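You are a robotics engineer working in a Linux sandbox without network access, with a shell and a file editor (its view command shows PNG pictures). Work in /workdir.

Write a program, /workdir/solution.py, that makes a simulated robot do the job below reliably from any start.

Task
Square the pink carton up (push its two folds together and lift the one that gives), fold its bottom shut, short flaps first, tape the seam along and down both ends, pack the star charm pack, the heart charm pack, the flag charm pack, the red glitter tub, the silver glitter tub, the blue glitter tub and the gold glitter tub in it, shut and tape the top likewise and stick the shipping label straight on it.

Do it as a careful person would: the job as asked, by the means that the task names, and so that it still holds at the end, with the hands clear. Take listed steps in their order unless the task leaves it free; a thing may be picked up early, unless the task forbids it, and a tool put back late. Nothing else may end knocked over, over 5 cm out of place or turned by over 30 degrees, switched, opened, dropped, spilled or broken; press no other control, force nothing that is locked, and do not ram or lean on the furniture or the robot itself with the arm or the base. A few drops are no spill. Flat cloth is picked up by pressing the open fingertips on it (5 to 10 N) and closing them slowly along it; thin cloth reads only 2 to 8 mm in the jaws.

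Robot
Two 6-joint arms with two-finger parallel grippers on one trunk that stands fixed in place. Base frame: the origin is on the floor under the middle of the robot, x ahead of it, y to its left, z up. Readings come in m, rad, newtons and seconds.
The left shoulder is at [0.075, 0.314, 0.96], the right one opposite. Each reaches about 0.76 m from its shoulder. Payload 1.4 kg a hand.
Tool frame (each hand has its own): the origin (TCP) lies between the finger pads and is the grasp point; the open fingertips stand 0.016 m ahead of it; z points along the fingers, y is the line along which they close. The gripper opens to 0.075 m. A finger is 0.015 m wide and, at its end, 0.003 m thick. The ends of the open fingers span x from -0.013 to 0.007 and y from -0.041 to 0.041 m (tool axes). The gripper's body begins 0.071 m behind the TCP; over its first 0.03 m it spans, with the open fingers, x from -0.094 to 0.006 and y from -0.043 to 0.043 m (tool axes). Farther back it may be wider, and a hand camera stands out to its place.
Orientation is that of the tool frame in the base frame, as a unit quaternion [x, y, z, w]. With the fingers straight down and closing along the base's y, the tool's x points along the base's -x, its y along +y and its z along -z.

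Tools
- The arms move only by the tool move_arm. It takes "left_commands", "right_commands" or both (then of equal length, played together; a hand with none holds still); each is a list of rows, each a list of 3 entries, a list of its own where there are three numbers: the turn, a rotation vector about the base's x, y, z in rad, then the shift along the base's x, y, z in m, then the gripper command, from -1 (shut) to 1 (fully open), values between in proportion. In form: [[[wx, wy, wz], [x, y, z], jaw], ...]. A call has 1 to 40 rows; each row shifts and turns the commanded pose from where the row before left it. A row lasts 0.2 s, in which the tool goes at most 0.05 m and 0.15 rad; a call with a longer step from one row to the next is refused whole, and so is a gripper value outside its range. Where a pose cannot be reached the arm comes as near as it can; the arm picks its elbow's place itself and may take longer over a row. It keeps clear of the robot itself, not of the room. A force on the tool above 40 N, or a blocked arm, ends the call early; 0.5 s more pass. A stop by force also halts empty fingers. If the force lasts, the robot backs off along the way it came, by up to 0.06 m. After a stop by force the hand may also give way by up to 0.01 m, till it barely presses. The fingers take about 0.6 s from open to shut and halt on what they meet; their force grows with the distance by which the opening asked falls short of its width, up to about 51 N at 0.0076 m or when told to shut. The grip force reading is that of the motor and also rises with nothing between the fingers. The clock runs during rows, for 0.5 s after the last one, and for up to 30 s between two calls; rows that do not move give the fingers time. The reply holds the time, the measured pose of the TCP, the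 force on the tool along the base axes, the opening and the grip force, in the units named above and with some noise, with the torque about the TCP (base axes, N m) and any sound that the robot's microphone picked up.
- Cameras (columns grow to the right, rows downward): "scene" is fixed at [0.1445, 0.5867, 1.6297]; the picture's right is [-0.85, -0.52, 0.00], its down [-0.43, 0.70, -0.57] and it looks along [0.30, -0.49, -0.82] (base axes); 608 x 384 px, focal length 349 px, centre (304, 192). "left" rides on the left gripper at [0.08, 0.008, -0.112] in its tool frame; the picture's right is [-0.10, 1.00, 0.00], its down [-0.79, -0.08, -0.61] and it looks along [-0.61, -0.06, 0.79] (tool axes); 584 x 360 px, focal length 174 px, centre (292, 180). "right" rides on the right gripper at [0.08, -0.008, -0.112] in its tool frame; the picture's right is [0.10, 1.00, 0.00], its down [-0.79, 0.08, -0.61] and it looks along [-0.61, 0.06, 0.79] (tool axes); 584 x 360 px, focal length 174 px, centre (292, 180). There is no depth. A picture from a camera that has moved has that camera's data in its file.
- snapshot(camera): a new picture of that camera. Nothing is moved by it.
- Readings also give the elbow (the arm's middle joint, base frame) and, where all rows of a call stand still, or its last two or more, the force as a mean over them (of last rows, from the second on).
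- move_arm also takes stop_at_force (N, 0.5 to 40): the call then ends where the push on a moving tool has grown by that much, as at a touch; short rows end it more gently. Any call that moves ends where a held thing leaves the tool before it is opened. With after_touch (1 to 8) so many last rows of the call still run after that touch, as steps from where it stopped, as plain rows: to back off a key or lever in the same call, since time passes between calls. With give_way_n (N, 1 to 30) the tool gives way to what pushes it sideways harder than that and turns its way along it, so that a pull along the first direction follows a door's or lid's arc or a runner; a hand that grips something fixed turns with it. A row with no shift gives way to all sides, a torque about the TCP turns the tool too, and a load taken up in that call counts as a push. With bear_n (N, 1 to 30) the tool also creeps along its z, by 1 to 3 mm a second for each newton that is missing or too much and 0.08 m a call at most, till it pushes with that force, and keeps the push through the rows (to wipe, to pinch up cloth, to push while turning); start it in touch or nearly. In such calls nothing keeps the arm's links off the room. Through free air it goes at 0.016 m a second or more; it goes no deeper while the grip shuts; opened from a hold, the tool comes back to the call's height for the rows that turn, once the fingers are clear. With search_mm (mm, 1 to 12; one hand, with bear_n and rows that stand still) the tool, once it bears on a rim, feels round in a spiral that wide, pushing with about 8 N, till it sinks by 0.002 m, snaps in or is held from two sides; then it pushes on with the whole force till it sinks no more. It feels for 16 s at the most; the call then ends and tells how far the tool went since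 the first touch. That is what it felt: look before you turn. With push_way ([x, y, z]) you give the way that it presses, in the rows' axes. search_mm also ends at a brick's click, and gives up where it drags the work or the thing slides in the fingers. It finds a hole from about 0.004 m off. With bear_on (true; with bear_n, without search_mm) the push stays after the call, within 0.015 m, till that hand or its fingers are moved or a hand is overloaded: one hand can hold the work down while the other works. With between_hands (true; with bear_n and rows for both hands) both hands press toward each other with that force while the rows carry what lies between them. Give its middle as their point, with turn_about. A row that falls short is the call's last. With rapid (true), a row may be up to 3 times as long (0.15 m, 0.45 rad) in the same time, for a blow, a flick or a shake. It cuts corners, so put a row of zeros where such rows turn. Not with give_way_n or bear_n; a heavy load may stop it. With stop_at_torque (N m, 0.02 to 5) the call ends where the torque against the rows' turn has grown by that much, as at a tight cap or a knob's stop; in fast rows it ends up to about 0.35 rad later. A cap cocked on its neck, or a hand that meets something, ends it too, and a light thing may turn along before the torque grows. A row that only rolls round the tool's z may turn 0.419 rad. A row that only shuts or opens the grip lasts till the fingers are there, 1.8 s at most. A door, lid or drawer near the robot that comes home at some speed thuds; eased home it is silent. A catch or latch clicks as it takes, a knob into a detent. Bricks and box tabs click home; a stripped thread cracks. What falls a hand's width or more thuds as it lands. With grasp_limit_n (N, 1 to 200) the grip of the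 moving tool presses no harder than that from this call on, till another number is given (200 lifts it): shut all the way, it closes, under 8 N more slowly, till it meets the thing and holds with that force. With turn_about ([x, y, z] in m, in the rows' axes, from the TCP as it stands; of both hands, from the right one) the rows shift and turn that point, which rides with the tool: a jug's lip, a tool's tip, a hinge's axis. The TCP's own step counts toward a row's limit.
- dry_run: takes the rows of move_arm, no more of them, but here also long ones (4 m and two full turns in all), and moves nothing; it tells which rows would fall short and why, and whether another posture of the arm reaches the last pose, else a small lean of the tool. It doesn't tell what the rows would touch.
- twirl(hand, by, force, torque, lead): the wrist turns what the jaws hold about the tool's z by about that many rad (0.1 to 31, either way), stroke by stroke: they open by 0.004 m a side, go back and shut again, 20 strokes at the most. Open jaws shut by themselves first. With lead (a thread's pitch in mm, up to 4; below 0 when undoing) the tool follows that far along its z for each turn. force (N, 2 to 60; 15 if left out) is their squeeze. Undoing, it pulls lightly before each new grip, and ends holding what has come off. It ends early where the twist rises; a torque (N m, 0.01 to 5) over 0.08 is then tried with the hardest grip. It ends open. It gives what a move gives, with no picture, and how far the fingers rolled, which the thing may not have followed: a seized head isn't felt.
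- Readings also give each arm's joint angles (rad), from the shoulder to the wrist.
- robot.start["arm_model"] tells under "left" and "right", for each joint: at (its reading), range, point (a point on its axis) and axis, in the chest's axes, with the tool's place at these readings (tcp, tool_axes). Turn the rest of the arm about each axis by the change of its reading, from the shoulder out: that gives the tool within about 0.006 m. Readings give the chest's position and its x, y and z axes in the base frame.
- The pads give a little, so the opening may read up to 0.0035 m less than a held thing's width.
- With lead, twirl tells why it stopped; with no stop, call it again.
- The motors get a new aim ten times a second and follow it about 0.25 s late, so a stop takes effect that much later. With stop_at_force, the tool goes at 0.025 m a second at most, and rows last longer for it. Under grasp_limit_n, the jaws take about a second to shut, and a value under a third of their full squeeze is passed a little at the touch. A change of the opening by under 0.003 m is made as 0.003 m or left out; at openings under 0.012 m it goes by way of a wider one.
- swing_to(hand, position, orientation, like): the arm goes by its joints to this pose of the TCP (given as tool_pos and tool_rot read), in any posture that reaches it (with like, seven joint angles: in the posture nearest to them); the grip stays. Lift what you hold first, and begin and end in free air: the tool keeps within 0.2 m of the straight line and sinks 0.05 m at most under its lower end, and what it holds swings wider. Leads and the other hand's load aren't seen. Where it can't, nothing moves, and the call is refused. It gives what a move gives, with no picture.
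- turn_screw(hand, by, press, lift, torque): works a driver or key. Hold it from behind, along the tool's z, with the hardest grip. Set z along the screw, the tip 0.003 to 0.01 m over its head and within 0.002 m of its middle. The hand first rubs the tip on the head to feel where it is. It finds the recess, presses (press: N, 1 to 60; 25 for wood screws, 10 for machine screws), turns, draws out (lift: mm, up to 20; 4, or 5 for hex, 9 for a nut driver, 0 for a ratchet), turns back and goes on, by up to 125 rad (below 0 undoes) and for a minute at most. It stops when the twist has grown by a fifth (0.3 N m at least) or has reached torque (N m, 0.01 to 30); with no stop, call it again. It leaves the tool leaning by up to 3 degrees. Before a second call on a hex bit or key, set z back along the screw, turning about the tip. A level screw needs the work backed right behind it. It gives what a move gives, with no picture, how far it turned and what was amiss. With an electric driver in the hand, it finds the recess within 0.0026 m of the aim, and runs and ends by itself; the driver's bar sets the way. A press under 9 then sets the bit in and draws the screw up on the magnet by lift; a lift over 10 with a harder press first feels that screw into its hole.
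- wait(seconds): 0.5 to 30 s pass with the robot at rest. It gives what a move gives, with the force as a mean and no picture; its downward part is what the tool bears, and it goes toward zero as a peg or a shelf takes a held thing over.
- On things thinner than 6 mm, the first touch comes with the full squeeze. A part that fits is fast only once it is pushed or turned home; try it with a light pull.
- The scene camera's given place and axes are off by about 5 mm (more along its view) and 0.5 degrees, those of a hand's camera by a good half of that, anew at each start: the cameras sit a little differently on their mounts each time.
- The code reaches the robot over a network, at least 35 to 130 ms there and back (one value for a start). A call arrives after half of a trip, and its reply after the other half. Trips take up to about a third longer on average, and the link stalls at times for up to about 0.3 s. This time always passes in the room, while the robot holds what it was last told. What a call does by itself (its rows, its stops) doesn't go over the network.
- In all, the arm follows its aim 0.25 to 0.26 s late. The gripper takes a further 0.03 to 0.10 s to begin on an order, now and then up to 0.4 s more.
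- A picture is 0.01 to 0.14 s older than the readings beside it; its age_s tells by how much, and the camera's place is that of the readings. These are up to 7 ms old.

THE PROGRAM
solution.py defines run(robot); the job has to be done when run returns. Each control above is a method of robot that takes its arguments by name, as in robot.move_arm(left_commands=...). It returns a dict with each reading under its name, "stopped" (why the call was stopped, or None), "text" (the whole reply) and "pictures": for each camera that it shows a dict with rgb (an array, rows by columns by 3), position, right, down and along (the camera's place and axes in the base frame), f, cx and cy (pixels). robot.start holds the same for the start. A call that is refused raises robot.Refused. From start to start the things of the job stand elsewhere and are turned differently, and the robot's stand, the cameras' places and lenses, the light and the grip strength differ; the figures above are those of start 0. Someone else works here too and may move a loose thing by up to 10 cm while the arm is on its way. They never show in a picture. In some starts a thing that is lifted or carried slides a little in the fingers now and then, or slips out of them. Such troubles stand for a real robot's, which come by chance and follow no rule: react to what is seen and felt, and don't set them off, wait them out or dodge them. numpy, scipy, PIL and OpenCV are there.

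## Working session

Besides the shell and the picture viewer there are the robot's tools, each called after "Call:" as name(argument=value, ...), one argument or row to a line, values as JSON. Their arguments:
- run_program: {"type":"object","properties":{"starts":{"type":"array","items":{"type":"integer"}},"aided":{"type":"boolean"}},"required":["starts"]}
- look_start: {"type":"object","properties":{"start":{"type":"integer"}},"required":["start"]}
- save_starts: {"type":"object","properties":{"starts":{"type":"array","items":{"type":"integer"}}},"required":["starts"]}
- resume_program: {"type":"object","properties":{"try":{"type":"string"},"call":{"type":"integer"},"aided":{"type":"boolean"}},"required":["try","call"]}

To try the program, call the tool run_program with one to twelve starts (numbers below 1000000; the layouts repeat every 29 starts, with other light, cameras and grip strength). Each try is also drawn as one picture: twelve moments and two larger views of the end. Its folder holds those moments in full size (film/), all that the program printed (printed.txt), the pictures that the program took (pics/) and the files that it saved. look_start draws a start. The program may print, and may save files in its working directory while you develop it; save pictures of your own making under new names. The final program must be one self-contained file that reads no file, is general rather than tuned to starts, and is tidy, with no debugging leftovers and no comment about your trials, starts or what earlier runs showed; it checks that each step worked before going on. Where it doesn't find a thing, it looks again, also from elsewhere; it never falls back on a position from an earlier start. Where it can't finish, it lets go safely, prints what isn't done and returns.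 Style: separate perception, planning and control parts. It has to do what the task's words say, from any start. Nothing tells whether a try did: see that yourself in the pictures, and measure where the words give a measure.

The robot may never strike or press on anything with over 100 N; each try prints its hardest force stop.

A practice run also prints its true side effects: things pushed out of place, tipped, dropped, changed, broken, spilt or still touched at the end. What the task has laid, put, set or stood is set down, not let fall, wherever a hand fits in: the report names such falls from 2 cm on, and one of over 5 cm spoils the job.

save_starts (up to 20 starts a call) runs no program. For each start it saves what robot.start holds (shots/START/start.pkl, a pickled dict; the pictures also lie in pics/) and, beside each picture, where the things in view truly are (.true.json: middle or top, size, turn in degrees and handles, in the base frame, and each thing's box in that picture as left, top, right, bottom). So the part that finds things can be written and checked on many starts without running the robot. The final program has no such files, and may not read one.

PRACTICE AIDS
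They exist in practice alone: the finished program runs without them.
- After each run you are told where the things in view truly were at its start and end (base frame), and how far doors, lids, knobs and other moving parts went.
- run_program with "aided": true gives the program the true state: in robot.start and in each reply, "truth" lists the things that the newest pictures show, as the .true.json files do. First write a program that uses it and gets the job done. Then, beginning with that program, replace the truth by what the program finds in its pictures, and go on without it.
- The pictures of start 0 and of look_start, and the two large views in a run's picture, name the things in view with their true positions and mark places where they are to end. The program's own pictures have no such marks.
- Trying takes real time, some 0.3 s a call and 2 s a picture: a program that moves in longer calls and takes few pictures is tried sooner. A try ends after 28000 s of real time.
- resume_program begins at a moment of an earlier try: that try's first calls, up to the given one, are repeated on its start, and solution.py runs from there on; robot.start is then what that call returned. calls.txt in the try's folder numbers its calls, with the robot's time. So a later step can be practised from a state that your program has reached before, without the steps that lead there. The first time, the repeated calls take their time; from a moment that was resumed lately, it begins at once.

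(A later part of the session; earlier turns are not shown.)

```bash
cd /workdir; cat prog/h_eyes.py prog/d_finders.py
```

```text
from g_rig import *

# ---------------------------------------------------------------------------------------------------------------------
# Looking: moving the cameras to where they can see, and keeping the scene up to date
# ---------------------------------------------------------------------------------------------------------------------

GOODS_AREA, LABEL_AREA, GUN_AREA = ((0.22, -0.35), (0.8, 0.45)), ((0.45, -0.2), (0.85, 0.35)), ((0.25, -0.85), (0.78, -0.25))


class Eyes:
    def __init__(self, rig, optics):
        self.rig, self.optics, self.scene, self.latest = rig, optics, None, []

    def view(self, camera, hide_loads=True):
        arms = np.vstack([self.rig.spheres(hand, hide_loads) for hand in HANDS if hand != camera])
        return self.optics.view(camera, self.rig.snapshot(camera), self.rig.opening(camera) if camera in HANDS else 0, arms)

    def tour(self, hand, poses, solids):
        views = []
        for T in poses:
            self.rig.travel({hand: T}, solids, OPEN)
            views.append(self.view(hand))
        self.rig.travel({hand: REST[hand]}, solids)
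        return views

    def survey(self):
        """Calibrates the arms on the flat carton and finds everything."""
        self.rig.travel(REST, UNSURVEYED, OPEN)
        views = [self.view("scene")]
        for hand, above in zip(HANDS, (OVER_GOODS, OVER_GUN)):
            views += self.tour(hand, [ARMS[hand].pose(vec(*q)) for q in CALIBRATION[hand]] + above, UNSURVEYED)
        guess = search_carton(views[:1], Carton(vec(0.45, -0.18), -90, 88, standing=False), 0.18, 30)
        carton, agreement = self.optics.calibrate(views, fit_carton(views[:1], guess, 0, 0)[0])
        expect(agreement > 0.7, "the flat carton is not found")
        self.rig.set_biases(self.optics.biases)
        gun, score = find_gun(views, *GUN_AREA)
        expect(score > 0.5, "the tape gun is not found")
        label, score = find_thing(views, LABEL, *LABEL_AREA)
        expect(score > 0.5, "the shipping label is not found")
        goods = find_goods(views, GOODS, *GOODS_AREA, [label.place])
        known = [carton.solid(), *Gun.solids(gun), *feeder(label), *(thing.solid() for thing in goods.values())]
        front, side, clutter = survey_table(views, known)
        self.scene = Scene(carton, goods, gun, label, front, clutter + feeder(label), side)

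    def carton(self, guess, hands=HANDS, lean=6.0, loose=()):
        """Looks at the carton with the fixed camera and from the given hands, which go to where they see it well.

        `loose` names the flaps whose angles are to be measured.
        """
        scene = self.scene
        scene.carton, scene.becoming = guess, (scene.carton, *scene.becoming)[:4]
        self.rig.travel({hand: vantage(hand, guess, scene.solids()) for hand in hands}, scene.solids())
        views = self.latest = [self.view(camera) for camera in ("scene", *hands)]
        doubts = [12 if side in loose else 2 for side in SIDES]
        carton, fit = fit_carton(views, guess, lean, doubts)
        if fit.agreement < 0.75:
            other = fit_carton(views, search_carton(views, guess, 0.12, 30), lean, doubts)
            carton, fit = max((carton, fit), other, key=lambda found: found[1].count)
        for again in (True, False):
            fitted, carton = carton, carton.folded(**{side: flap_angle(views, carton, side, guess.angle(side)) for side in loose})
            if not again or max(abs(np.subtract(carton.flaps, fitted.flaps))) < 9:
                break
            carton, fit = fit_carton(views, carton, lean, 2)
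        expect(fit.agreement > 0.45, "the carton is not seen as it should be")
        scene.carton, scene.becoming = carton, ()
        self.follow_goods()
        return carton

    def carton_anew(self, hands):
        """Finds the carton wherever it has got to, in whichever of its possible shapes."""
        scene = self.scene
        self.rig.travel({hand: REST[hand] for hand in hands}, scene.solids() + [shape.solid() for shape in scene.becoming])
        views = [self.view(camera) for camera in ("scene", *hands)]
        found = [fit_carton(views, guess, 12, [12 if side in shape.loose() else 1 for side in SIDES])
                 for shape in (scene.carton, *scene.becoming) for guess in (shape, search_carton(views, shape, 0.12, 45))]
        best = max(found, key=lambda option: option[1].count * option[1].agreement)[0]
        self.carton(best, hands, lean=8, loose=best.loose())

    def glance(self, *hands):
        """The carton as seen from where the hands are now, or None if it isn't about where it was."""
        self.latest = [self.view(camera) for camera in ("scene", *hands)]
        carton, fit = fit_carton(self.latest, self.scene.carton, 0, 3)
        return carton if fit.agreement > 0.5 else None

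    def follow_goods(self):
        """Notes where goods near the carton now stand if the latest views show them moved; tells whether any were."""
        scene, moved = self.scene, False
        views = [view.without(scene.carton.parts()) for view in self.latest]
        for kind, thing in list(scene.goods.items()):
            taken = [other.place for other in (scene.label, *scene.goods.values()) if other is not thing]
            near = clearance(footprint(thing), scene.working_room()) < 0.11 and not thing.fallen
            if near and find_thing(views, kind, thing.place - 0.02, thing.place + 0.02, taken)[1] < 0.55:
                seen, score = find_thing(views, kind, thing.place - 0.1, thing.place + 0.1, taken)
                if score > 0.72:
                    scene.goods[kind], moved = seen, True
        return moved

    def check_unmoved(self, *hands):
        """Makes sure, before the hands touch the carton, that it and the goods near it still stand where they did."""
        carton = self.glance(*hands)
        expect(carton is not None and np.linalg.norm(carton.place - self.scene.carton.place) < 0.012, "the carton has been moved")
        expect(not self.follow_goods(), "some of the goods have been moved")

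    def goods(self, kinds):
        """Looks for goods whose place is not known: on the table, in the open carton, and lastly for any that have fallen over."""
        def lost():
            return [kind for kind in kinds if kind in scene.missing()]

        scene = self.scene
        for kind in kinds:
            scene.goods.pop(kind, None)
        self.rig.travel(REST, scene.solids())
        views = [self.view("scene")]
        tall = scene.carton.parts() + [solid.corners() for solid in scene.clutter if solid.corners()[:, 2].max() > TABLE + 0.15]
        for hand, poses in (("left", OVER_GOODS), ("right", [vantage("right", scene.carton, scene.solids())])):
            views += self.tour(hand, [T for T in poses if merit(hand, [T], scene.solids(), 0.075) > 0.5], scene.solids())
            taken = [thing.place for thing in (scene.label, *scene.goods.values())]
            scene.goods.update(find_goods([view.without(tall) for view in views], lost(), *GOODS_AREA, taken))
            if not lost():
                return
        if scene.carton.floored and scene.carton.standing:
            scene.packed += tuple(self.inside(lost()))
        for kind in lost():
            scene.goods[kind] = self.fallen(kind, views)

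    def fallen(self, kind, views):
        """A thing that lies on the table in a way in which it isn't recognised, as a hand sees it from above."""
        scene = self.scene
        known = scene.solids("table")[len(STAND):]
        for place, _ in find_lumps(views, vec(scene.front + 0.005, -0.35), vec(scene.front + 0.42, scene.side - 0.005), known)[:3]:
            hand, T = overhead(place, scene.solids())
            low = np.maximum(place - 0.07, (scene.front + 0.005, -1))
            for found in find_lumps(self.tour(hand, [T], scene.solids()), low, place + 0.07, known):
                if np.linalg.norm(found[0] - place) < 0.035:
                    return Thing(kind, *found, fallen=True)
        raise Trouble(f"the {kind.name} is not found")

    def inside(self, kinds):
        """Those of the goods that are seen to stand in the open carton."""
        carton, solids = self.scene.carton, self.scene.solids()
        self.rig.travel({"left": REST["left"], "right": over_carton("right", carton, solids)}, solids, OPEN)
        taken = [Stowage.way(carton, kind)[-1][:2, 3] for kind in self.scene.packed]
        views, span = [self.view("right")], vec(0.07, 0.1)
        return [kind for kind in kinds if find_thing(views, kind, carton.place - span, carton.place + span, taken, TABLE + Stowage.FLOOR)[1] > 0.55]

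    def thing(self, hand, thing):
        """A thing as a hand above it sees it: about where it was, unless it plainly stands farther off; or None."""
        if thing.fallen:
            return thing
        views, taken = [self.view(hand)], [other.place for other in self.scene.goods.values() if other.kind != thing.kind]
        seen, score = find_thing(views, thing.kind, thing.place - 0.02, thing.place + 0.02, taken)
        if score < 0.75 and (moved := find_thing(views, thing.kind, thing.place - 0.11, thing.place + 0.11, taken))[1] > 0.8:
            seen, score = moved
        turn = wrap(seen.yaw - thing.yaw, thing.kind.symmetry) if thing.kind.symmetry else 0.0
        return replace(seen, yaw=thing.yaw + turn) if score > 0.52 else None

    def gun(self, guess=None):
        """Looks for the gun: first under the right hand if it is thought to lie there, then all over its side of the table."""
        scene = self.scene
        gun = None if guess is None else gun_near(self.view("right"), guess)
        if gun is None:
            gun, score = find_gun(self.tour("right", OVER_GUN, scene.solids()), *GUN_AREA)
            expect(score > 0.5, "the tape gun is not found")
        scene.gun = gun

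    def label(self):
        """Looks closely at the label on its feeder, and farther round if it isn't there."""
        scene = self.scene
        target = vec(*scene.label.place, TABLE + LABEL.height)
        options = [eye(target, 0.23, pointing(yaw, pitch)) for pitch in (30, 40, 50) for yaw in (-15, -30)]
        self.rig.travel({"left": max(options, key=lambda T: merit("left", [T], scene.solids(), 0.075))}, scene.solids(), OPEN)
        label, score = find_thing([self.view("left")], LABEL, scene.label.place - 0.02, scene.label.place + 0.02)
        if score < 0.5:
            label, score = find_thing([self.view("scene"), *self.tour("left", OVER_GOODS, scene.solids())], LABEL, *LABEL_AREA)
        expect(score > 0.5, "the shipping label is not found")
        scene.label = label

    def label_on_feeder(self):
        """Tells whether the left hand, which is above the dark feeder, still sees white on it."""
        view, label = self.view("left"), self.scene.label
        rgb, seen = view.lookup(apply(upright(label.place, wrap(label.yaw, 180)), grid((0, -0.022), (0.04, 0.024), LABEL.height, 0.004)))
        return seen.any() and (rgb[seen].min(1) > 0.7 * view.table_grey()).mean() > 0.5

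    def label_on(self, carton):
        """The label on the carton's top as the latest views of the carton show it, or None."""
        place = Sticker.place(carton)[:3, 3]
        label, score = find_thing(self.latest, LABEL, place[:2] - 0.02, place[:2] + 0.02, base=place[2] - LABEL.height)
        return label if score > 0.5 else None
from c_sight import *
from scipy.linalg import block_diag
from scipy.ndimage import maximum_filter1d

# ---------------------------------------------------------------------------------------------------------------------
# Perception: calibrating the arms on the flat carton, and finding the things of the job
# ---------------------------------------------------------------------------------------------------------------------


def spread(*deviations):
    return np.diag(np.hstack(deviations) ** 2)


class Optics:
    """Knows where the cameras truly are, and turns pictures into views."""

    # The readings are close to the truth in the middle of the work space; most of their error is in the wrist.
    MIDDLE = vec(0.05, 0.62, 1.52, 0.98, 1.53, 0.2)
    OFFSETS, OFFSET_SPREAD = vec(0, 0.009, 0.006, 0, 0, 0), vec(0.01, 0.007, 0.009, 0.045, 0.03, 0.045)

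    def __init__(self, pictures, tools):
        self.given = {hand: inv(tools[hand]) @ camera_pose(pictures[hand]) for hand in HANDS}
        self.biases = {hand: self.bias(hand, np.r_[self.OFFSETS, np.zeros(9)]) for hand in HANDS}
        self.scene = np.eye(4)

    def bias(self, hand, values):
        arm = Arm(hand)
        error = arm.pose(self.MIDDLE + values[:6] + arm.sag(self.MIDDLE))[:3, 3] - arm.pose(self.MIDDLE)[:3, 3]
        return Bias(arm, self.given[hand] @ twist(values[9:]), values[:6], values[6:9] - error)

    def view(self, camera, picture, opening, arms):
        """`arms` are spheres round those parts of the robot that may be in the way."""
        view = View(camera, picture)
        self.place(view)
        view.hide_balls(arms)
        if camera in HANDS:
            view.hide(hand_parts(opening), view.pose @ inv(self.biases[camera].mount))
        return view

    def place(self, view):
        if view.camera in HANDS:
            bias = self.biases[view.camera]
            view.pose = bias.true(view.given @ inv(self.given[view.camera])) @ bias.mount
        else:
            view.pose = view.given @ self.scene

    def fit_mount(self, hand, views):
        """The camera's place on the tool, from the outline of the open fingers."""
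        bare = [view.above_row(205) for view in views if view.camera == hand]
        fingers = {"black": finger_parts(0.075)}
        return fit_outline(lambda x: (fingers, [self.given[hand] @ twist(x)] * len(bare)), np.zeros(6),
                           spread([0.003] * 3, [0.004] * 3), bare, (14, 7, 3, 2), (1e-5, 1e-5))

    def calibrate(self, views, carton):
        """Fits the errors of both arms and all cameras to many views of the flat carton."""
        start = [*carton.place, np.radians(carton.yaw), *np.zeros(6)]
        priors = [spread(0.02, 0.02, 0.05, 0.005, 0.005, 0.008, [0.009] * 3)]
        for hand in HANDS:
            mount = self.fit_mount(hand, views)
            start += [*self.OFFSETS, 0, 0, 0, *mount.values]
            priors += [spread(self.OFFSET_SPREAD, [0.0025] * 3), mount.covariance + spread([0.001] * 3, [0.005] * 3)]
        joints = {}
        for view in views:
            if view.camera in HANDS:
                arm = self.biases[view.camera].arm
                q = arm.solve(view.given @ inv(self.given[view.camera]))[0]
                joints[view] = q + arm.sag(q)

        def model(x):
            self.biases = {hand: self.bias(hand, values) for hand, values in zip(HANDS, x[9:].reshape(2, 15))}
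            self.scene, poses = twist(x[3:9]), []
            for view in views:
                bias = self.biases.get(view.camera)
                poses.append(shifted(bias.arm.pose(joints[view] + bias.offsets), bias.shift) @ bias.mount if bias
                             else view.given @ self.scene)
            return {"lit pink": replace(carton, place=x[:2], yaw=np.degrees(x[2])).upper_face()}, poses

        fit = fit_outline(model, np.array(start), block_diag(*priors), views, (30, 30, 20, 12, 7, 4, 3, 3))
        for view, pose in zip(views, model(fit.values)[1]):
            view.pose = pose
        return replace(carton, place=fit.values[:2], yaw=np.degrees(fit.values[2])), fit.agreement


def find_thing(views, kind, low, high, taken=(), base=TABLE):
    """The best match for a kind of thing within an area, and its score."""
    def yaws(first, last, step):
        return np.arange(first, last, step) if kind.symmetry else [0.0]

    height, margin = base + kind.height, kind.half + 0.015
    plan = Plan(views, np.subtract(low, margin), np.add(high, margin), height, 0.002)
    place, yaw, _ = plan.match(kind.zones, kind.shape, yaws(-kind.symmetry / 2, kind.symmetry / 2, 9), taken)
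    plan = Plan(views, place - margin - 0.025, place + margin + 0.025, height, 0.001)
    place, yaw, score = plan.match(kind.zones, kind.shape, yaws(yaw - 9, yaw + 10, 1.5), taken)
    return Thing(kind, place, yaw), score


def find_goods(views, kinds, low, high, taken):
    """Those of the goods that are found in an area; the silver tub comes last, as the other tubs' rims resemble it."""
    found = {}
    for kind in sorted(kinds, key=lambda kind: "silver" in kind.name):
        thing, score = find_thing(views, kind, low, high, taken + [other.place for other in found.values()])
        if score > 0.62:
            found[kind] = thing
    return found


def find_lumps(views, low, high, solids):
    """The places and yaws at which something of the goods' size is seen in an area besides the solids, the sharpest first."""
    plan = Plan([view.without([solid.corners() for solid in solids]) for view in views], low, high, TABLE + 0.022, 0.002)
    odd = cv2.morphologyEx(np.uint8(plan.layer("odd").T > 0.5), cv2.MORPH_CLOSE, np.ones((4, 4)))
    odd = cv2.morphologyEx(odd, cv2.MORPH_OPEN, cv2.getStructuringElement(cv2.MORPH_ELLIPSE, (11, 11)))
    edges, lumps = cv2.dilate(plan.layer("edge").T, np.ones((3, 3))), []
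    for rim in cv2.findContours(odd, cv2.RETR_EXTERNAL, cv2.CHAIN_APPROX_NONE)[0]:
        middle, size, yaw = cv2.minAreaRect(rim)
        sharpness = sample(edges, rim).mean()
        if plan.step * min(size) < 0.07 and plan.step * max(size) < 0.11 and sharpness > 0.6:
            lumps.append((sharpness, low + plan.step * vec(*middle), yaw))
    return [lump[1:] for lump in sorted(lumps, key=lambda lump: -lump[0])]


def search_carton(views, guess, span, turn):
    """The place and yaw, roughly, at which the carton's shape covers the most pink and the least else."""
    masks = []
    for view in views:
        pink = view.layer("pink")[0] * view.clear
        masks.append(cv2.resize(2 * pink - view.clear, None, fx=0.25, fy=0.25, interpolation=cv2.INTER_AREA) / (pink.sum() + 500))
    best = -np.inf, guess
    for yaw in guess.yaw + np.arange(-turn, turn + 1, 7.5):
        corners = np.vstack(replace(guess, yaw=yaw).parts())
        for shift in grid((-span, -span), (span + 0.001, span + 0.001), 0.0, 0.02).reshape(-1, 3):
            score = 0
            for view, mask in zip(views, masks):
                hull = cv2.convexHull((view.project(corners + shift).clip(-2e4, 2e4) * 4).astype(np.int32))
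                score += mask[cv2.fillConvexPoly(np.zeros(mask.shape, np.uint8), hull, 1, shift=4) > 0].sum()
            if score > best[0]:
                best = score, replace(guess, place=guess.place + shift[:2], yaw=yaw)
    return best[1]


def fit_carton(views, guess, lean=6.0, flaps=15.0):
    """The carton that fits the pink outline best; lean and flaps tell how far those may be from the guess."""
    def carton(x):
        return replace(guess, place=x[:2], yaw=np.degrees(x[2]), lean=np.degrees(x[3]), flaps=tuple(np.degrees(x[4:])))

    start = np.r_[guess.place, np.radians([guess.yaw, guess.lean, *guess.flaps])]
    prior = spread(0.02, 0.02, np.radians([8, lean, *np.broadcast_to(flaps, 4)]) + 1e-4)
    poses = [view.pose for view in views]
    fit = fit_outline(lambda x: ({"pink": carton(x).parts()}, poses), start, prior, views, (20, 14, 9, 6, 4, 3), (0.0015, 0.004))
    return carton(fit.values), fit


def flap_angle(views, carton, side, expected):
    """The angle at which the edges of a flap, whose cut faces stand out pale, lie best on edges in the pictures.

    The views may differ by a few degrees; of two angles that fit about as well, the one nearer the expected is taken.
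    """
    half, angles = (LONG if side in HANDS else SHORT) / 2 - SLOT, np.arange(-45, 96, 1.5)
    edges = [(x, 0, FLAP) for x in np.linspace(0.004 - half, half - 0.004, 30)]
    edges += [(x, BOARD / 2, z) for x in (-half, half) for z in np.linspace(0.025, FLAP - 0.004, 8)]
    points, score = np.array([apply(carton.flap(side, angle), edges) for angle in angles]), -8 * ramp(abs(angles - 2 - expected), 0, 25)
    for view in views:
        pixels = view.project(points)
        match = ((sample(view.edges(), pixels) - 0.4) * (sample(view.clear, pixels) > 0.99)).sum(1)
        score = score + maximum_filter1d(match, 5) + 0.3 * match
    return angles[score.argmax()] - 2


def tape_cover(views, carton):
    """The shares of the seam and of the upper parts of the near and the far wall that are seen to be under tape."""
    seam = [(x, y, BOARD / 2) for x in np.linspace(-0.1, 0.1, 21) for y in (-0.004, 0.004)]
    near, far = ([(end * (LONG / 2 + BOARD), 0, -z) for z in np.linspace(0.008, 0.032, 7)] for end in (-1, 1))
    shares = []
    for points, normal in ((seam, Z), (near, -X), (far, X)):
        facing = [view for view in views if (apply(inv(carton.frame()), view.pose[:3, 3]) - points[0]) @ normal > 0.05]
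        taped = [sample(view.layer("orange")[0], view.project(apply(carton.frame(), points))) > 0.5 for view in facing]
        shares.append(np.any(taped, 0).mean() if facing else 1.0)
    return shares


def fit_gun(views, guess):
    """The pose of the gun on the table, from the outlines of its roll and handle."""
    prior, poses = spread(0.012, 0.012, 1e-4, 1e-4, 1e-4, 0.12), [view.pose for view in views]
    return guess @ twist(fit_outline(lambda x: (Gun.parts(guess @ twist(x)), poses), np.zeros(6), prior, views, (14, 9, 6, 4, 3)).values)


def gun_near(view, guess):
    """The pose of the gun if a view shows it about where it is thought to lie, else None."""
    G = fit_gun([view], fit_gun([view], guess))
    coloured = np.maximum(view.layer("orange")[0], view.layer("blue")[0])
    masks = [view.silhouette([apply(inv(view.pose) @ G, part)]) * view.clear for part in (Gun.ROLL, Gun.HANDLE)]
    return G if all((mask * coloured).sum() > share * mask.sum() > 50 for mask, share in zip(masks, (0.4, 0.78))) else None


def gun_in_hand(view, guess):
    """The pose of the gun in the fingers, between which it may have slid and turned, from its roll's core; or None."""
    def pose(x):
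        return guess @ frame(Gun.GRIP) @ twist(x) @ frame(-Gun.GRIP)

    fit = fit_outline(lambda x: ({"deep blue": [apply(pose(x), Gun.CORE)]}, [view.pose]), np.zeros(6),
                      spread(0.008, 0.002, 0.003, 1e-3, 0.04, 1e-3), [view], (40, 30, 20, 14, 9, 6, 4, 3))
    return pose(fit.values) if fit.agreement > 0.5 else None


def find_gun(views, low, high):
    """The pose of the gun lying anywhere in an area, and the score of the match."""
    roll, score = find_thing(views, ROLL, low, high)
    plan = Plan(views, roll.place - 0.22, roll.place + 0.22, Gun.HEIGHT + 0.01, 0.003)
    handle = np.array([(x, Gun.GRIP[1], 0) for x in np.linspace(-0.14, -0.04, 12)])
    poses = [upright(roll.place, yaw, Gun.HEIGHT) @ frame(-Gun.HUB) for yaw in range(-180, 180, 2)]
    pixels = (np.array([apply(G, handle)[:, :2] for G in poses]) - plan.points[0, 0, :2]) / plan.step
    blue = sample(cv2.GaussianBlur(plan.layer("blue"), (0, 0), 2), pixels[..., ::-1]).mean(1)
    return fit_gun(views, poses[blue.argmax()]), min(score, 2 * blue.max())


TABLE_AREA = (0.17, -0.95), (0.9, 0.6)


def survey_table(views, known):
    """The x of the table's front edge, the y of its left one, and boxes round what stands on it besides the known solids."""
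    plan = Plan(views, *TABLE_AREA, TABLE, 0.004)
    wood = plan.layer("wood")[:, 70:-70].mean(1)
    front = plan.points[np.flatnonzero(wood[:80] > 0.5 * wood.max()).max(), 0, 0] + plan.step
    strip = np.log(plan.rgb[abs(plan.points[:, 0, 0] - front - 0.18) < 0.15] + 0.03)
    step = np.linalg.norm(np.median(strip[:, 2:] - strip[:, :-2], 0), axis=1)
    side = plan.points[0, 1 + (step * (plan.points[0, 1:-1, 1] > 0.25)).argmax(), 1]
    cover = np.minimum(plan.layer("not table"), Plan(views, *TABLE_AREA, TABLE + 0.05, plan.step).layer("not table"))
    taken = (cv2.blur(cover, (3, 3)) > 0.4) & (abs(plan.points[..., 0] - front - 0.225) < 0.205) & (plan.points[..., 1] < side)
    for solid in known:
        taken &= solid.distance(plan.points) > 0.012 + min(0.06, 1.1 * (solid.corners()[:, 2].max() - TABLE))
    taken = cv2.morphologyEx(np.uint8(taken), cv2.MORPH_CLOSE, np.ones((3, 3)))
    count, labels = cv2.connectedComponents(cv2.morphologyEx(taken, cv2.MORPH_OPEN, np.ones((5, 5))))
    solids = []
    for blob in (plan.points[labels == label] for label in range(1, count)):
        low, size = blob.min(0), np.ptp(blob, axis=0)
        if size[1] > 0.3 and low[0] > front + 0.3:
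            solids.append(Solid(frame(low, rot(Y, 18)), (0, 0, 0), (0.1, size[1], 0.31)))
        elif len(blob) > 80:
            solids.append(Solid(frame(low), (0, 0, 0), size + (0.075 if low[1] > 0 else 0.1) * Z))
    return front, side, solids
```

```bash
cd /workdir; cat prog/b_things.py prog/k_turn.py prog/m_pack.py prog/l_tape.py
```

```text
from a_geometry import *

# ---------------------------------------------------------------------------------------------------------------------
# Models of the robot's hands and of the things of the job
# ---------------------------------------------------------------------------------------------------------------------

TIP = vec(0.0, 0.0, 0.016)
TIP_CORNERS = block((-0.008, -0.003, 0.016), (0.007, 0.003, 0.016))[::2]
HAND_BALLS = np.array([*((x, y, -0.08, 0.027) for x in (-0.074, -0.016) for y in (-0.026, 0.026)), (-0.044, 0.0, -0.105, 0.045),
                       (-0.044, 0.0, -0.14, 0.043), (0.03, 0.0, -0.125, 0.022), (0.085, 0.0, -0.12, 0.028)])
FINGER_BALLS = np.array([(-0.002, -0.002, 0.009, 0.008), (-0.008, -0.005, -0.008, 0.014), (-0.02, -0.004, -0.03, 0.023),
                         (-0.047, 0.001, -0.052, 0.02), (-0.006, 0.006, -0.048, 0.017)])


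def balls(hand, q, opening, load=()):
    """Spheres (x, y, z, radius) that wrap a forearm, its hand and what it carries."""
    _, elbow, pitch, centre, T = ARMS[hand].links(q)
    fingers = [(FINGER_BALLS + [0, opening / 2, 0, 0]) * [1, side, 1, 1] for side in (1, -1)]
    local = np.vstack([HAND_BALLS, *fingers, np.reshape(load, (-1, 4))])
    arm = [[*(elbow + s * (pitch - elbow)), 0.045] for s in np.linspace(0, 1, 5)] + [[*centre, 0.045]]
    return np.vstack([np.column_stack([apply(T, local[:, :3]), local[:, 3]]), arm])


def finger_parts(opening):
    """The two fingers as a camera sees them, each in two convex pieces, in the tool's frame."""
    def section(depth, thickness):
        return block((-0.008 - 0.93 * depth, 0.0006, 0.016 - depth), (0.004, thickness, 0.016 - depth))[::2]

    tip, middle, root = section(0, 0.003), section(0.025, 0.0077), section(0.062, 0.023)
    return [(np.vstack(ends) + Y * opening / 2) * [1, side, 1] for side in (1, -1) for ends in ((tip, middle), (middle, root))]


def hand_parts(opening):
    roots = [block((-0.07, opening / 2, -0.072), (0.0, opening / 2 + 0.024, -0.046)) * [1, side, 1] for side in (1, -1)]
    body = [block((-0.094, -0.05, -0.095), (-0.004, 0.05, -0.062)), block((-0.075, -0.03, -0.15), (-0.01, 0.03, -0.09))]
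    return finger_parts(opening) + roots + body


class Solid:
    """A box-shaped obstacle between two corners given in a frame."""

    def __init__(self, T, low, high):
        self.pose, self.back, self.low, self.high = T, inv(T), np.array(low, float), np.array(high, float)

    def corners(self):
        return apply(self.pose, block(self.low, self.high))

    def distance(self, points):
        p = apply(self.back, points)
        beyond = np.maximum(self.low - p, p - self.high)
        return np.linalg.norm(np.maximum(beyond, 0), axis=-1) + np.minimum(beyond.max(-1), 0)


LONG, SHORT, WALL, FLAP, BOARD, SLOT = 0.22, 0.15, 0.102, 0.076, 0.0037, 0.003
SIDES = ("left", "right", "near", "far")


@dataclass(frozen=True)
class Carton:
    """The carton. Its frame lies in the rim of the end being worked on, x along the long walls, z out of that end.

    Standing, that end is up and `place` is under its middle; lying, it faces the robot at a yaw of -90 and `place`
    is the middle of the lower wall. `lean` is how far the short walls are from square, nearly 90 when it is flat.
    """

    place: tuple
    yaw: float
    lean: float = 0.0
    standing: bool = True
    floored: bool = False
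    flaps: tuple = (0.0, 0.0, 0.0, 0.0)

    def folded(self, **angles):
        return replace(self, flaps=tuple(angles.get(side, angle) for side, angle in zip(SIDES, self.flaps)))

    def angle(self, side):
        return self.flaps[SIDES.index(side)]

    def loose(self):
        """The flaps that are in sight and free to spring."""
        if not self.standing or min(self.flaps) > 80:
            return ()
        return HANDS if min(self.angle("near"), self.angle("far")) > 80 else SIDES

    def across(self):
        return vec(sin(self.lean), cos(self.lean), 0)

    def depth(self):
        return WALL + (BOARD / 2 if self.floored else FLAP)

    def frame(self):
        if self.standing:
            return upright(self.place, self.yaw, TABLE + self.depth())
        lower = upright(self.place, self.yaw, TABLE + BOARD) @ frame(R=rot(X, 90))
        return lower @ frame(self.across() * SHORT / 2 + Z * WALL / 2)

    def hinge(self, side):
        """The frame of a wall's upper hinge in the carton's own: y out of the wall, z along the open flap."""
        sign = 1 if side in ("left", "far") else -1
        if side in ("left", "right"):
            return frame(sign * (self.across() * SHORT / 2 + BOARD / 2 * Y), axes(Z, y=sign * Y))
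        normal = sign * np.cross(self.across(), Z)
        return frame(sign * LONG / 2 * X + BOARD / 2 * normal - 0.004 * Z, axes(Z, y=normal))

    def flap(self, side, angle=None):
        """The frame of a flap folded inward by an angle: y out of its outer face, z from its hinge to its edge."""
        return self.frame() @ self.hinge(side) @ frame(R=rot(X, self.angle(side) if angle is None else angle))

    def parts(self):
        """The corners of the walls, of the flaps at the working end and of those at the other, four of each."""
        walls, upper, lower, whole = [], [], [], self.frame()
        for side, angle in zip(SIDES, self.flaps):
            hinge = whole @ self.hinge(side)
            half, height = (LONG / 2, WALL) if side in ("left", "right") else (SHORT / 2, WALL - 0.008)
            flap = block((SLOT - half, -BOARD / 2, 0), (half - SLOT, BOARD / 2, FLAP))
            walls.append(apply(hinge, block((-half, -BOARD / 2, -height), (half, BOARD / 2, 0))))
            upper.append(apply(hinge @ frame(R=rot(X, angle)), flap))
            lower.append(apply(hinge @ frame(-height * Z, rot(X, 90 if self.floored else 180)), flap))
        return walls + upper + lower

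    def upper_face(self):
        """The faces that are up while the carton lies flat."""
        return [part[[2, 3, 6, 7]] for part in self.parts()[::2]]

    def solid(self):
        """A box round the carton; a little wider where it stands open, as a hand may catch under a flap."""
        points = apply(inv(self.frame()), np.vstack(self.parts()))
        margin = vec(0.012, 0.012, 0) * (min(self.flaps) < -20)
        return Solid(self.frame(), points.min(0) - margin, points.max(0) + margin)


def disc(u, v):
    return np.hypot(u, v)


def square(u, v):
    return np.maximum(abs(u), abs(v))


def oblong(u, v):
    return np.maximum(abs(u) - 0.015, abs(v))


@dataclass(frozen=True)
class Kind:
    """A thing that is known by its top: its height, half its width, and rings (from, to, colour) round its middle."""

    name: str
    height: float
    half: float
    shape: object
    zones: tuple
    symmetry: float = 0.0


def pack(name, ground, emblem):
    zones = (-1, 0.008, emblem), (0.018, 0.0235, ground), (0.0235, 0.0265, "edge"), (0.027, 0.032, "not " + ground)
    return Kind(name + " charm pack", 0.026, 0.025, square, zones, 90.0)


def tub(name, lid):
    zones = (0.009, 0.015, lid), (0.017, 0.02, "pale"), (0.019, 0.022, "edge"), (0.023, 0.028, "not pale")
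    return Kind(name + " glitter tub", 0.036, 0.02, disc, zones + ((0.021, 0.026, "not " + lid),))


GOODS = (pack("star", "teal", "pale"), pack("heart", "cream", "red"), pack("flag", "charcoal", "red"),
         tub("red", "red"), tub("silver", "white"), tub("blue", "blue"), tub("gold", "yellow"))
LABEL = Kind("shipping label", 0.075, 0.045, oblong,
             ((-1, 0.022, "pale"), (0.025, 0.029, "white"), (0.0285, 0.0315, "edge"), (0.032, 0.038, "not pale")), 180.0)
ROLL = Kind("tape roll", 0.053, 0.051, disc, ((0.01, 0.027, "blue"), (0.036, 0.048, "orange"), (0.049, 0.053, "edge")))


@dataclass(frozen=True)
class Thing:
    """A thing on the table. Of one that has fallen over it is not known which of its sides the fingers will meet."""

    kind: Kind
    place: np.ndarray
    yaw: float = 0.0
    fallen: bool = False

    def widths(self):
        return (0.05, 0.04, 0.036, 0.026) if self.fallen else (2 * self.kind.half,)

    def yaws(self):
        """The ways from which it is taken by two opposite sides."""
        return wrap(self.yaw + np.arange(0, 360, 90 if self.fallen else self.kind.symmetry or 15))

    def solid(self):
        half = self.kind.half
        return Solid(upright(self.place, self.yaw), (-half, -half, 0), (half, half, 2 * half if self.fallen else self.kind.height))


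def feeder(label):
    """The box that holds the label out toward the robot, and the label's free end."""
    T = upright(label.place, wrap(label.yaw, 180))
    return [Solid(T, (-0.022, -0.053, 0), (0.1, 0.053, LABEL.height)), Solid(T, (-0.046, -0.031, 0.068), (0, 0.031, 0.08))]


class Gun:
    """The tape gun in its own frame: x from the handle toward the roller, z along the roll's axis, up as it lies."""

    HEIGHT, WEIGHT, WIDTH = TABLE + 0.029, 3.6, 0.023
    HUB, ROLLER, BALANCE, GRIP = vec(0.038, 0.011, 0), vec(0.1435, -0.0525, 0), vec(0.03, 0, 0), vec(-0.055, -0.017, -0.006)
    BALLS = np.array([(0.036, 0.0115, 0, 0.058), (0.135, -0.045, 0, 0.034), (0.09, -0.02, 0, 0.04),
                      *[(x, -0.017, 0, 0.02) for x in (-0.05, -0.08, -0.11, -0.14)]])
    ROLL, CORE = drum(HUB, 0.054, -0.027, 0.023), drum(HUB, 0.0365, 0.0225, 0.0228)
    HANDLE = np.vstack([block((-0.152, -0.017 - y, -z), (-0.024, -0.017 + y, z)) for y, z in ((0.011, 0.01), (0.005, 0.016))])

    @classmethod
    def parts(cls, G):
        return {"orange": [apply(G, cls.ROLL)], "blue": [apply(G, cls.CORE), apply(G, cls.HANDLE)]}

    @classmethod
    def spheres(cls, G):
        return np.column_stack([apply(G, cls.BALLS[:, :3]), cls.BALLS[:, 3]])

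    @staticmethod
    def solids(G):
        return [Solid(G, (-0.016, -0.04, -0.029), (0.088, 0.063, 0.029)), Solid(G, (0.08, -0.063, -0.029), (0.154, 0, 0.029)),
                Solid(G, (-0.153, -0.029, -0.029), (0.0, -0.005, 0.017))]
from j_folds import *

# ---------------------------------------------------------------------------------------------------------------------
# Control: turning the carton over
# ---------------------------------------------------------------------------------------------------------------------


class Turner(Worker):
    """Pinches the carton between both hands to turn it round on the table, and to lay it on its side.

    From the yaw HANDOVER on, the right hand can get at the carton's farther end.
    """

    FORCE, HANDOVER = 12.0, -57.0

    def close(self, pinch):
        rig, carton = self.rig, self.scene.carton
        ready = {hand: T for hand, (T, _) in pinch.poses(carton, 0.025).items()}
        self.go({hand: shifted(T, 0.05 * Z) for hand, T in ready.items()}, SHUT)
        self.eyes.check_unmoved(*HANDS)
        rig.track(ready, speed=0.1)
        rig.track({hand: T for hand, (T, _) in pinch.poses(carton, 0.006).items()}, speed=0.06)
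        pinch.half += self.lead(pinch.poses(carton))

    def lead(self, *stages, down=0.0, speed=0.08):
        """Takes the pinch through stages; returns how much farther apart than planned each hand stays."""
        rig = self.rig
        rig.move({hand: [(stage[hand][0], -self.FORCE * stage[hand][1] - down * Z) for stage in stages] for hand in HANDS},
                 speed=speed, turn=0.5)
        wider = np.mean([rig.lag(hand) @ stages[-1][hand][1] for hand in HANDS])
        expect(abs(wider) < 0.014, "the carton has slipped from between the hands")
        for hand, (T, normal) in stages[-1].items():
            rig.hands[hand].aim = shifted(T, wider * normal)
        rig.correct(*HANDS, gain=0.6)
        return wider

    def part(self, stage):
        self.rig.relax()
        self.rig.move({hand: [shifted(T, 0.004 * normal), shifted(T, 0.03 * normal), shifted(T, 0.04 * normal + 0.06 * Z)]
                       for hand, (T, normal) in stage.items()}, speed=0.1)

    def drag(self, pinch, goal):
        carton, self.scene.becoming = self.scene.carton, (goal,)
        for shares in ((0.15, 0.3), (0.5, 0.7), (0.85, 1.0)):
            self.lead(*(pinch.poses(partway(carton, goal, s)) for s in shares), down=0.7)
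        self.scene.carton = goal

    def swivel(self, yaw):
        """Turns the carton that stands at a slant, and draws it onto the bench."""
        scene, pinch = self.scene, Pinch(ends=False)
        self.close(pinch)
        self.drag(pinch, replace(scene.carton, place=scene.bench() - [0.01, 0], yaw=yaw))
        self.part(pinch.poses(scene.carton))
        expect(self.eyes.carton(scene.carton, lean=2, loose=scene.carton.loose()).yaw < yaw + 6, "the carton did not turn")

    def lay_down(self):
        """Lays the carton on its side, with its open top toward the robot."""
        scene, pinch = self.scene, Pinch(ends=True)
        if not scene.carton.standing:
            return
        if scene.carton.yaw > self.HANDOVER + 6:
            self.swivel(self.HANDOVER)
        self.close(pinch)
        self.drag(pinch, replace(scene.carton, place=scene.bench(), yaw=ACROSS))
        carton, tilt = scene.carton, Pinch.CARRIED
        lying = Carton(vec(max(0.48, scene.front + 0.17), carton.place[1]), ACROSS, -carton.lean, standing=False, floored=True)
        foot = replace(carton, place=lying.place - (WALL / 2 + FLAP + SHORT / 2 + BOARD) * vec(-sin(ACROSS), cos(ACROSS)))
        scene.becoming = foot, lying
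        self.lead(pinch.poses(carton, lift=0.025), speed=0.05)
        for s in (1 / 3, 2 / 3, 1):
            self.lead(pinch.poses(partway(carton, foot, s), tilt=s * tilt, lift=0.018))
        self.lead(pinch.poses(foot, tilt=tilt), speed=0.04)
        for tilts in ((52, 58), (65, 72), (79, 85), (90,)):
            self.lead(*(pinch.poses(foot, tilt=tilt) for tilt in tilts), down=1.5, speed=0.05)
        self.part(pinch.poses(foot, tilt=90))
        self.eyes.carton(lying, lean=3)
from l_tape import *

# ---------------------------------------------------------------------------------------------------------------------
# Control: packing
# ---------------------------------------------------------------------------------------------------------------------


class Packer(Worker):
    """Packs the goods with the right hand, to which the left one brings those that it can't take where they stand."""

    def __init__(self, rig, eyes, porter):
        super().__init__(rig, eyes)
        self.porter = porter

    def flare(self):
        """Bends both short flaps outward at once, which makes room for the hand."""
        rig, carton = self.rig, self.scene.carton
        starts = dict(zip(HANDS, (carton.angle("near"), carton.angle("far"))))
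        ready = {hand: flaring(carton, hand, starts[hand], 0.014)[0] for hand in HANDS}
        self.go({hand: shifted(T, 0.045 * Z) for hand, T in ready.items()}, SHUT)
        self.eyes.check_unmoved(*HANDS)
        rig.track(ready, speed=0.1)
        for angle in (-8, -25, -42, -54, -60):
            rig.track({hand: flaring(carton, hand, min(angle, starts[hand])) for hand in HANDS}, speed=0.08)
        rig.relax()
        back = {hand: flaring(carton, hand, -25, 0.008)[0] for hand in HANDS}
        rig.move({hand: [flaring(carton, hand, -42, 0.002)[0], T, shifted(T, 0.05 * Z)] for hand, T in back.items()}, speed=0.1)
        carton = self.eyes.carton(carton.folded(near=-27, far=-27), loose=SIDES)
        expect(max(carton.angle("near"), carton.angle("far")) < -17, "a short flap sprang back")

    def grasp(self, thing):
        return stowing_grasp(thing, self.scene.solids("table", thing.kind))

    def bring(self, kind, first):
        """Has a thing set down where the right hand can take it; for the first in turn that place is cleared if need be."""
        def handy(thing):
            return self.grasp(thing)[1]

        scene = self.scene
        if handy(scene.goods[kind]) < 0.3:
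            self.porter.shift(kind, scene.handover(), [scene.carton.solid()], handy)
        if first and handy(scene.goods[kind]) < 0.08:
            self.porter.hand_over(kind, [scene.carton.solid()], handy)
        return handy(scene.goods[kind]) > 0.08

    def pack(self, count):
        """Packs the goods in their order till so many are in; one that can't be got at yet waits for the next."""
        scene = self.scene
        if scene.missing():
            self.eyes.goods(scene.missing())
        while len(scene.packed) < count:
            waiting = [kind for kind in GOODS if kind in scene.goods]
            kind = next((kind for kind in waiting if self.bring(kind, kind == waiting[0])), None)
            self.stow(kind or max(waiting, key=lambda kind: self.grasp(scene.goods[kind])[1]))

    def stow(self, kind):
        rig, scene = self.rig, self.scene
        self.go({"left": REST["left"]})
        self.porter.take("right", kind, self.grasp)
        self.go({"right": Stowage.way(scene.carton, kind)[0]})
        scene.carton = self.eyes.glance("right") or self.eyes.carton(scene.carton, ["left"], lean=2)
        *way, down = Stowage.way(scene.carton, kind)
        for T in way:
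            rig.track({"right": T}, speed=0.12)
        rig.move({"right": down}, speed=0.05, hold=1)
        self.porter.unload()
        scene.packed += (kind,)
        rig.move({"right": jaw_for(rig.opening("right") + 0.01)}, hold=2)
        rig.move({"right": way[::-1]}, speed=0.12)
from k_turn import *

# ---------------------------------------------------------------------------------------------------------------------
# Control: taping
# ---------------------------------------------------------------------------------------------------------------------


class Taper(Worker):
    """Tapes the seam of the end that is up: the right hand rolls the gun, the left one holds the carton.

    The tape is heard to rip as it unrolls, and to snap where a strip ends. `whole` is set once one is laid in a piece.
    """

    FORCE, FIRM, EASED = 5.5, 7.5, 4.8

    def __init__(self, rig, eyes, gunner, folder, turner):
        super().__init__(rig, eyes)
        self.gunner, self.folder, self.turner = gunner, folder, turner
        self.seam, self.stops, self.whole = None, 0, False

    def tool(self, station, out=0.0):
        return self.seam.gun(station, out) @ self.gunner.held

    def gun(self):
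        return self.rig.pose("right") @ inv(self.gunner.held)

    def go_on(self, motion):
        """Repeats a motion that is stopped, a few times in all, as the tape ties the gun to the carton till it is cut."""
        while True:
            try:
                return motion()
            except Trouble:
                self.stops += 1
                if self.stops > 3 or not self.gunner.holds():
                    raise

    def glide(self, station, out):
        self.go_on(lambda: self.rig.track({"right": self.tool(station, out)}, speed=0.05))

    def press(self, station, force):
        self.go_on(lambda: self.rig.move({"right": (self.tool(station), -force * self.seam.normal(station))}, speed=0.05))

    def roll(self, stations, force=FORCE, gain=0.0):
        """Leads the roller through stations with an even force. It can be steered only where it rolls along the top."""
        for station in stations:
            self.press(station, force)
            self.seam.feel(station, self.gun())
            self.rig.hands["right"].aim = self.tool(station)
            self.rig.correct("right", gain=gain)

    def prepare(self):
        """Takes the gun to the far end of the carton, and shuts the flaps."""
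        scene, gunner = self.scene, self.gunner
        if not Seam(scene.carton).within_reach():
            self.turner.swivel(SLANT - 2)
        self.go({"left": vantage("left", scene.carton, scene.solids())})
        gunner.take_for_taping(scene.working_room())
        self.go({"right": Seam(scene.carton).gun(Seam.READY) @ gunner.held})
        gunner.gauge()
        self.eyes.carton(scene.carton, ["left"], lean=2)
        self.folder.hold_shut()
        self.seam, self.stops = Seam(scene.carton), 0

    def start(self):
        """Presses the tape's end on the far wall and rolls up it, harder each time till the tape has taken."""
        rig = self.rig
        rig.track({"right": [self.tool(Seam.READY), self.tool(Seam.START, 0.015)]}, speed=0.1)
        rig.move({"left": -14 * Z})
        for force in (self.FORCE, 7, 8.5):
            self.glide(Seam.START, 0.006)
            self.roll([Seam.START] * 2, force)
            self.roll(Seam.RISE[:1], force)
            rig.heard = ""
            self.roll(Seam.RISE[1:], force)
            if "rip" in rig.heard and "snap" not in rig.heard:
                return
            self.glide(Seam.RISE[-1], 0.012)
        raise Trouble("the tape doesn't take")

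    def steady(self):
        """Takes the left fingers off the flaps, which the tape now holds, and bears down beside the tape's way."""
        rig, carton = self.rig, self.scene.carton
        rig.relax("left")
        first, *rest = crossing(carton)
        rig.move({"left": [first, SHUT, *rest]}, speed=0.12)
        rig.correct("left")
        rig.move({"left": [steadying(carton, 0.002), (steadying(carton), -18 * Z)]}, speed=0.05)
        rig.correct("left", gain=0.5)

    def round_edge(self):
        """Draws the roller clear of the near edge, off which the soft wrist would snap, and presses it on just below."""
        def below(margin):
            return self.seam.miss(Seam.UNDER, self.gun())[2] < margin

        self.press(Seam.BRINK, 0.25 * self.FORCE)
        for out in (0.01, 0.016, 0.022):
            self.glide(Seam.BEYOND, out)
            self.glide(Seam.UNDER, out)
            if below(0.007):
                self.glide(Seam.UNDER, 0.004)
                self.roll([Seam.UNDER], self.EASED)
                if below(0.009):
                    return
            self.rig.relax("right")
        raise Trouble("the roller doesn't get round the edge")

    def lay_strip(self):
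        self.prepare()
        rig = self.rig
        self.start()
        self.roll(Seam.CREST, (self.FORCE + self.FIRM) / 2)
        self.roll(Seam.ONSET, self.FIRM, gain=0.5)
        self.go_on(self.steady)
        self.roll(Seam.RUN[:-1], self.FIRM, gain=0.5)
        self.roll(Seam.RUN[-1:], gain=0.5)
        self.round_edge()
        self.roll(Seam.FALL[:1], self.EASED)
        torn, rig.heard = "snap" in rig.heard, ""
        for last in Seam.FALL[1:] + Seam.CUT:
            self.roll([last], self.EASED)
            if "snap" in rig.heard:
                break
        rig.relax()
        rig.move({"right": self.tool(last, 0.02)}, speed=0.06)
        above = shifted(self.tool(last, 0.03), 0.09 * Z)
        rig.move({"left": steadying(self.scene.carton, 0.05), "right": [above, shifted(above, vec(0, -0.13, 0.02))]}, speed=0.15)
        expect("snap" in rig.heard, "the tape was not cut")
        expect(not torn, "the tape tore on the way")
        self.whole = True

    def tape(self):
        if not self.whole:
            self.lay_strip()
            self.gunner.put(self.gunner.berth)
        self.rig.travel({"right": past_far_end(self.scene.carton, self.scene.solids())}, self.scene.solids())
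        far = self.eyes.view("right")
        carton = self.eyes.carton(self.scene.carton, lean=2)
        self.whole = False
        expect(min(tape_cover([far, *self.eyes.latest], carton)) > 0.7, "the tape doesn't lie along the seam and down both walls")
```

```bash
cd /workdir; cat seg.sh tl.sh; ./seg.sh 061_start21 'lay the carton' 200 | grep -v "carton \[" | tail -50
```

```text
#!/bin/bash
# seg.sh RUN_startS 'pattern' [width] : log lines matching
grep -h -- "$2" runs/$1/printed.txt | sed 's/ [lrfb][bt]f=\(90\|89\|88\)//g; s/ [lrb]w=[0-9]*//g' | cut -c1-${3:-150}
#!/bin/bash
# tl.sh RUN_startS from to: compact taping log
awk -v a=$2 -v b=$3 '/^\[/{t=substr($1,2)+0} t>=a&&t<=b' runs/$1/printed.txt | grep -h 'start:\|round_edge\|steady\|lay_strip\|heard\|TROUBLE\|in hand' | sed -E "s/ [lrfb][bt]f=(90|89|88|87)//g; s/ [lrb]w=[0-9]*//g; s/ r\([-0-9,]*\)//; s/ w2[0-9]//; s/ G\([-0-9,]*\)//; s/ dG\([-0-9,]*\)//; s/press:[0-9]* //; s/ t90//; s/ *! \{'heard': '(.*)'\}/   \1/" | cut -c1-130 | awk '/^   /{printf " %s",$1;next}{printf "\n%s",$0}'
## TROUBLE call 488 t=522 lay the carton on its side: the arm was stopped: right hand out of reach, approached as far as the arm can ['cleared:54', 'lay_down:71', 'lead:28', 'move:139', 'play:162']
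## TROUBLE call 490 t=523 lay the carton on its side: the arm was stopped: right hand out of reach, approached as far as the arm can ['recover:76', 'let_go:67', 'back_off:52', 'move:139', 'play:162']
## TROUBLE call 492 t=524 lay the carton on its side: the arm was stopped: right hand out of reach, approached as far as the arm can ['recover:76', 'let_go:67', 'back_off:52', 'move:139', 'play:162']
TROUBLE lay the carton on its side : the arm was stopped: right hand out of reach, approached as far as the arm can @ ['persist:86', 'recover:76', 'let_go:67', 'back_off:52']
```

```bash
cd /workdir; grep -n "TROUBLE" runs/061_start24/printed.txt | cut -c1-220; grep -n "silver" runs/061_start24/printed.txt | head -30 | cut -c1-200
```

```text
16:## TROUBLE call 91 t=149 make room: the silver glitter tub is not where it was seen ['make_room:62', 'make_room:174', 'clear:159', '<genexpr>:159', 'put_by:153']
38:## TROUBLE call 145 t=224 make room: the silver glitter tub is not where it was seen ['make_room:62', 'make_room:174', 'clear:159', '<genexpr>:159', 'put_by:153']
60:## TROUBLE call 199 t=300 make room: the silver glitter tub is not where it was seen ['make_room:62', 'make_room:174', 'clear:159', '<genexpr>:159', 'put_by:153']
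61:TROUBLE make room : the silver glitter tub is not where it was seen @ ['persist:87', 'make_room:62', 'make_room:174', 'clear:159']
7:   silver glitter tub [21] (516,41) s0.51 err(6,37) 0 z0.758 t0
8:   silver glitter tub [21] (516,41) s0.51 err(6,37) 0 z0.758 t0
9:   silver glitter tub [26] (512,40) s0.50 err(2,36) 0 z0.758 t0
10:   silver glitter tub [26] (512,40) s0.50 err(2,36) 0 z0.758 t0
11:   silver glitter tub [31] (501,6) s0.47 err(-9,2) 0 z0.758 t0
12:   silver glitter tub [31] (517,41) s0.49 err(7,37) 0 z0.758 t0
13:   silver glitter tub [36] (501,5) s0.47 err(-9,1) 0 z0.758 t0
14:   silver glitter tub [36] (518,41) s0.49 err(8,37) 0 z0.758 t0
16:## TROUBLE call 91 t=149 make room: the silver glitter tub is not where it was seen ['make_room:62', 'make_room:174', 'clear:159', '<genexpr>:159', 'put_by:153']
17:Trying again: the silver glitter tub is not where it was seen.
28:   silver glitter tub [44, 45, 46] (507,3) s0.83 err(-3,-1) 0 z0.758 t0
29:   silver glitter tub [47] (520,39) s0.51 err(10,35) 0 z0.758 t0
30:   silver glitter tub [47] (520,39) s0.51 err(10,35) 0 z0.758 t0
31:   silver glitter tub [52] (527,37) s0.46 err(17,33) 0 z0.758 t0
32:   silver glitter tub [52] (517,41) s0.51 err(7,37) 0 z0.758 t0
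33:   silver glitter tub [57] (517,40) s0.47 err(7,36) 0 z0.758 t0
34:   silver glitter tub [57] (516,41) s0.51 err(6,37) 0 z0.758 t0
35:   silver glitter tub [62] (519,39) s0.47 err(9,35) 0 z0.758 t0
36:   silver glitter tub [62] (517,40) s0.52 err(7,36) 0 z0.758 t0
38:## TROUBLE call 145 t=224 make room: the silver glitter tub is not where it was seen ['make_room:62', 'make_room:174', 'clear:159', '<genexpr>:159', 'put_by:153']
39:Trying again: the silver glitter tub is not where it was seen.
50:   silver glitter tub [70, 71, 72] (507,3) s0.83 err(-3,-1) 0 z0.758 t0
51:   silver glitter tub [73] (524,36) s0.51 err(14,32) 0 z0.758 t0
52:   silver glitter tub [73] (524,36) s0.51 err(14,32) 0 z0.758 t0
53:   silver glitter tub [78] (515,40) s0.45 err(5,36) 0 z0.758 t0
54:   silver glitter tub [78] (514,41) s0.50 err(4,37) 0 z0.758 t0
55:   silver glitter tub [83] (522,39) s0.50 err(12,35) 0 z0.758 t0
56:   silver glitter tub [83] (523,38) s0.49 err(13,34) 0 z0.758 t0
57:   silver glitter tub [88] (501,5) s0.45 err(-9,1) 0 z0.758 t0
58:   silver glitter tub [88] (512,42) s0.50 err(2,38) 0 z0.758 t0
```

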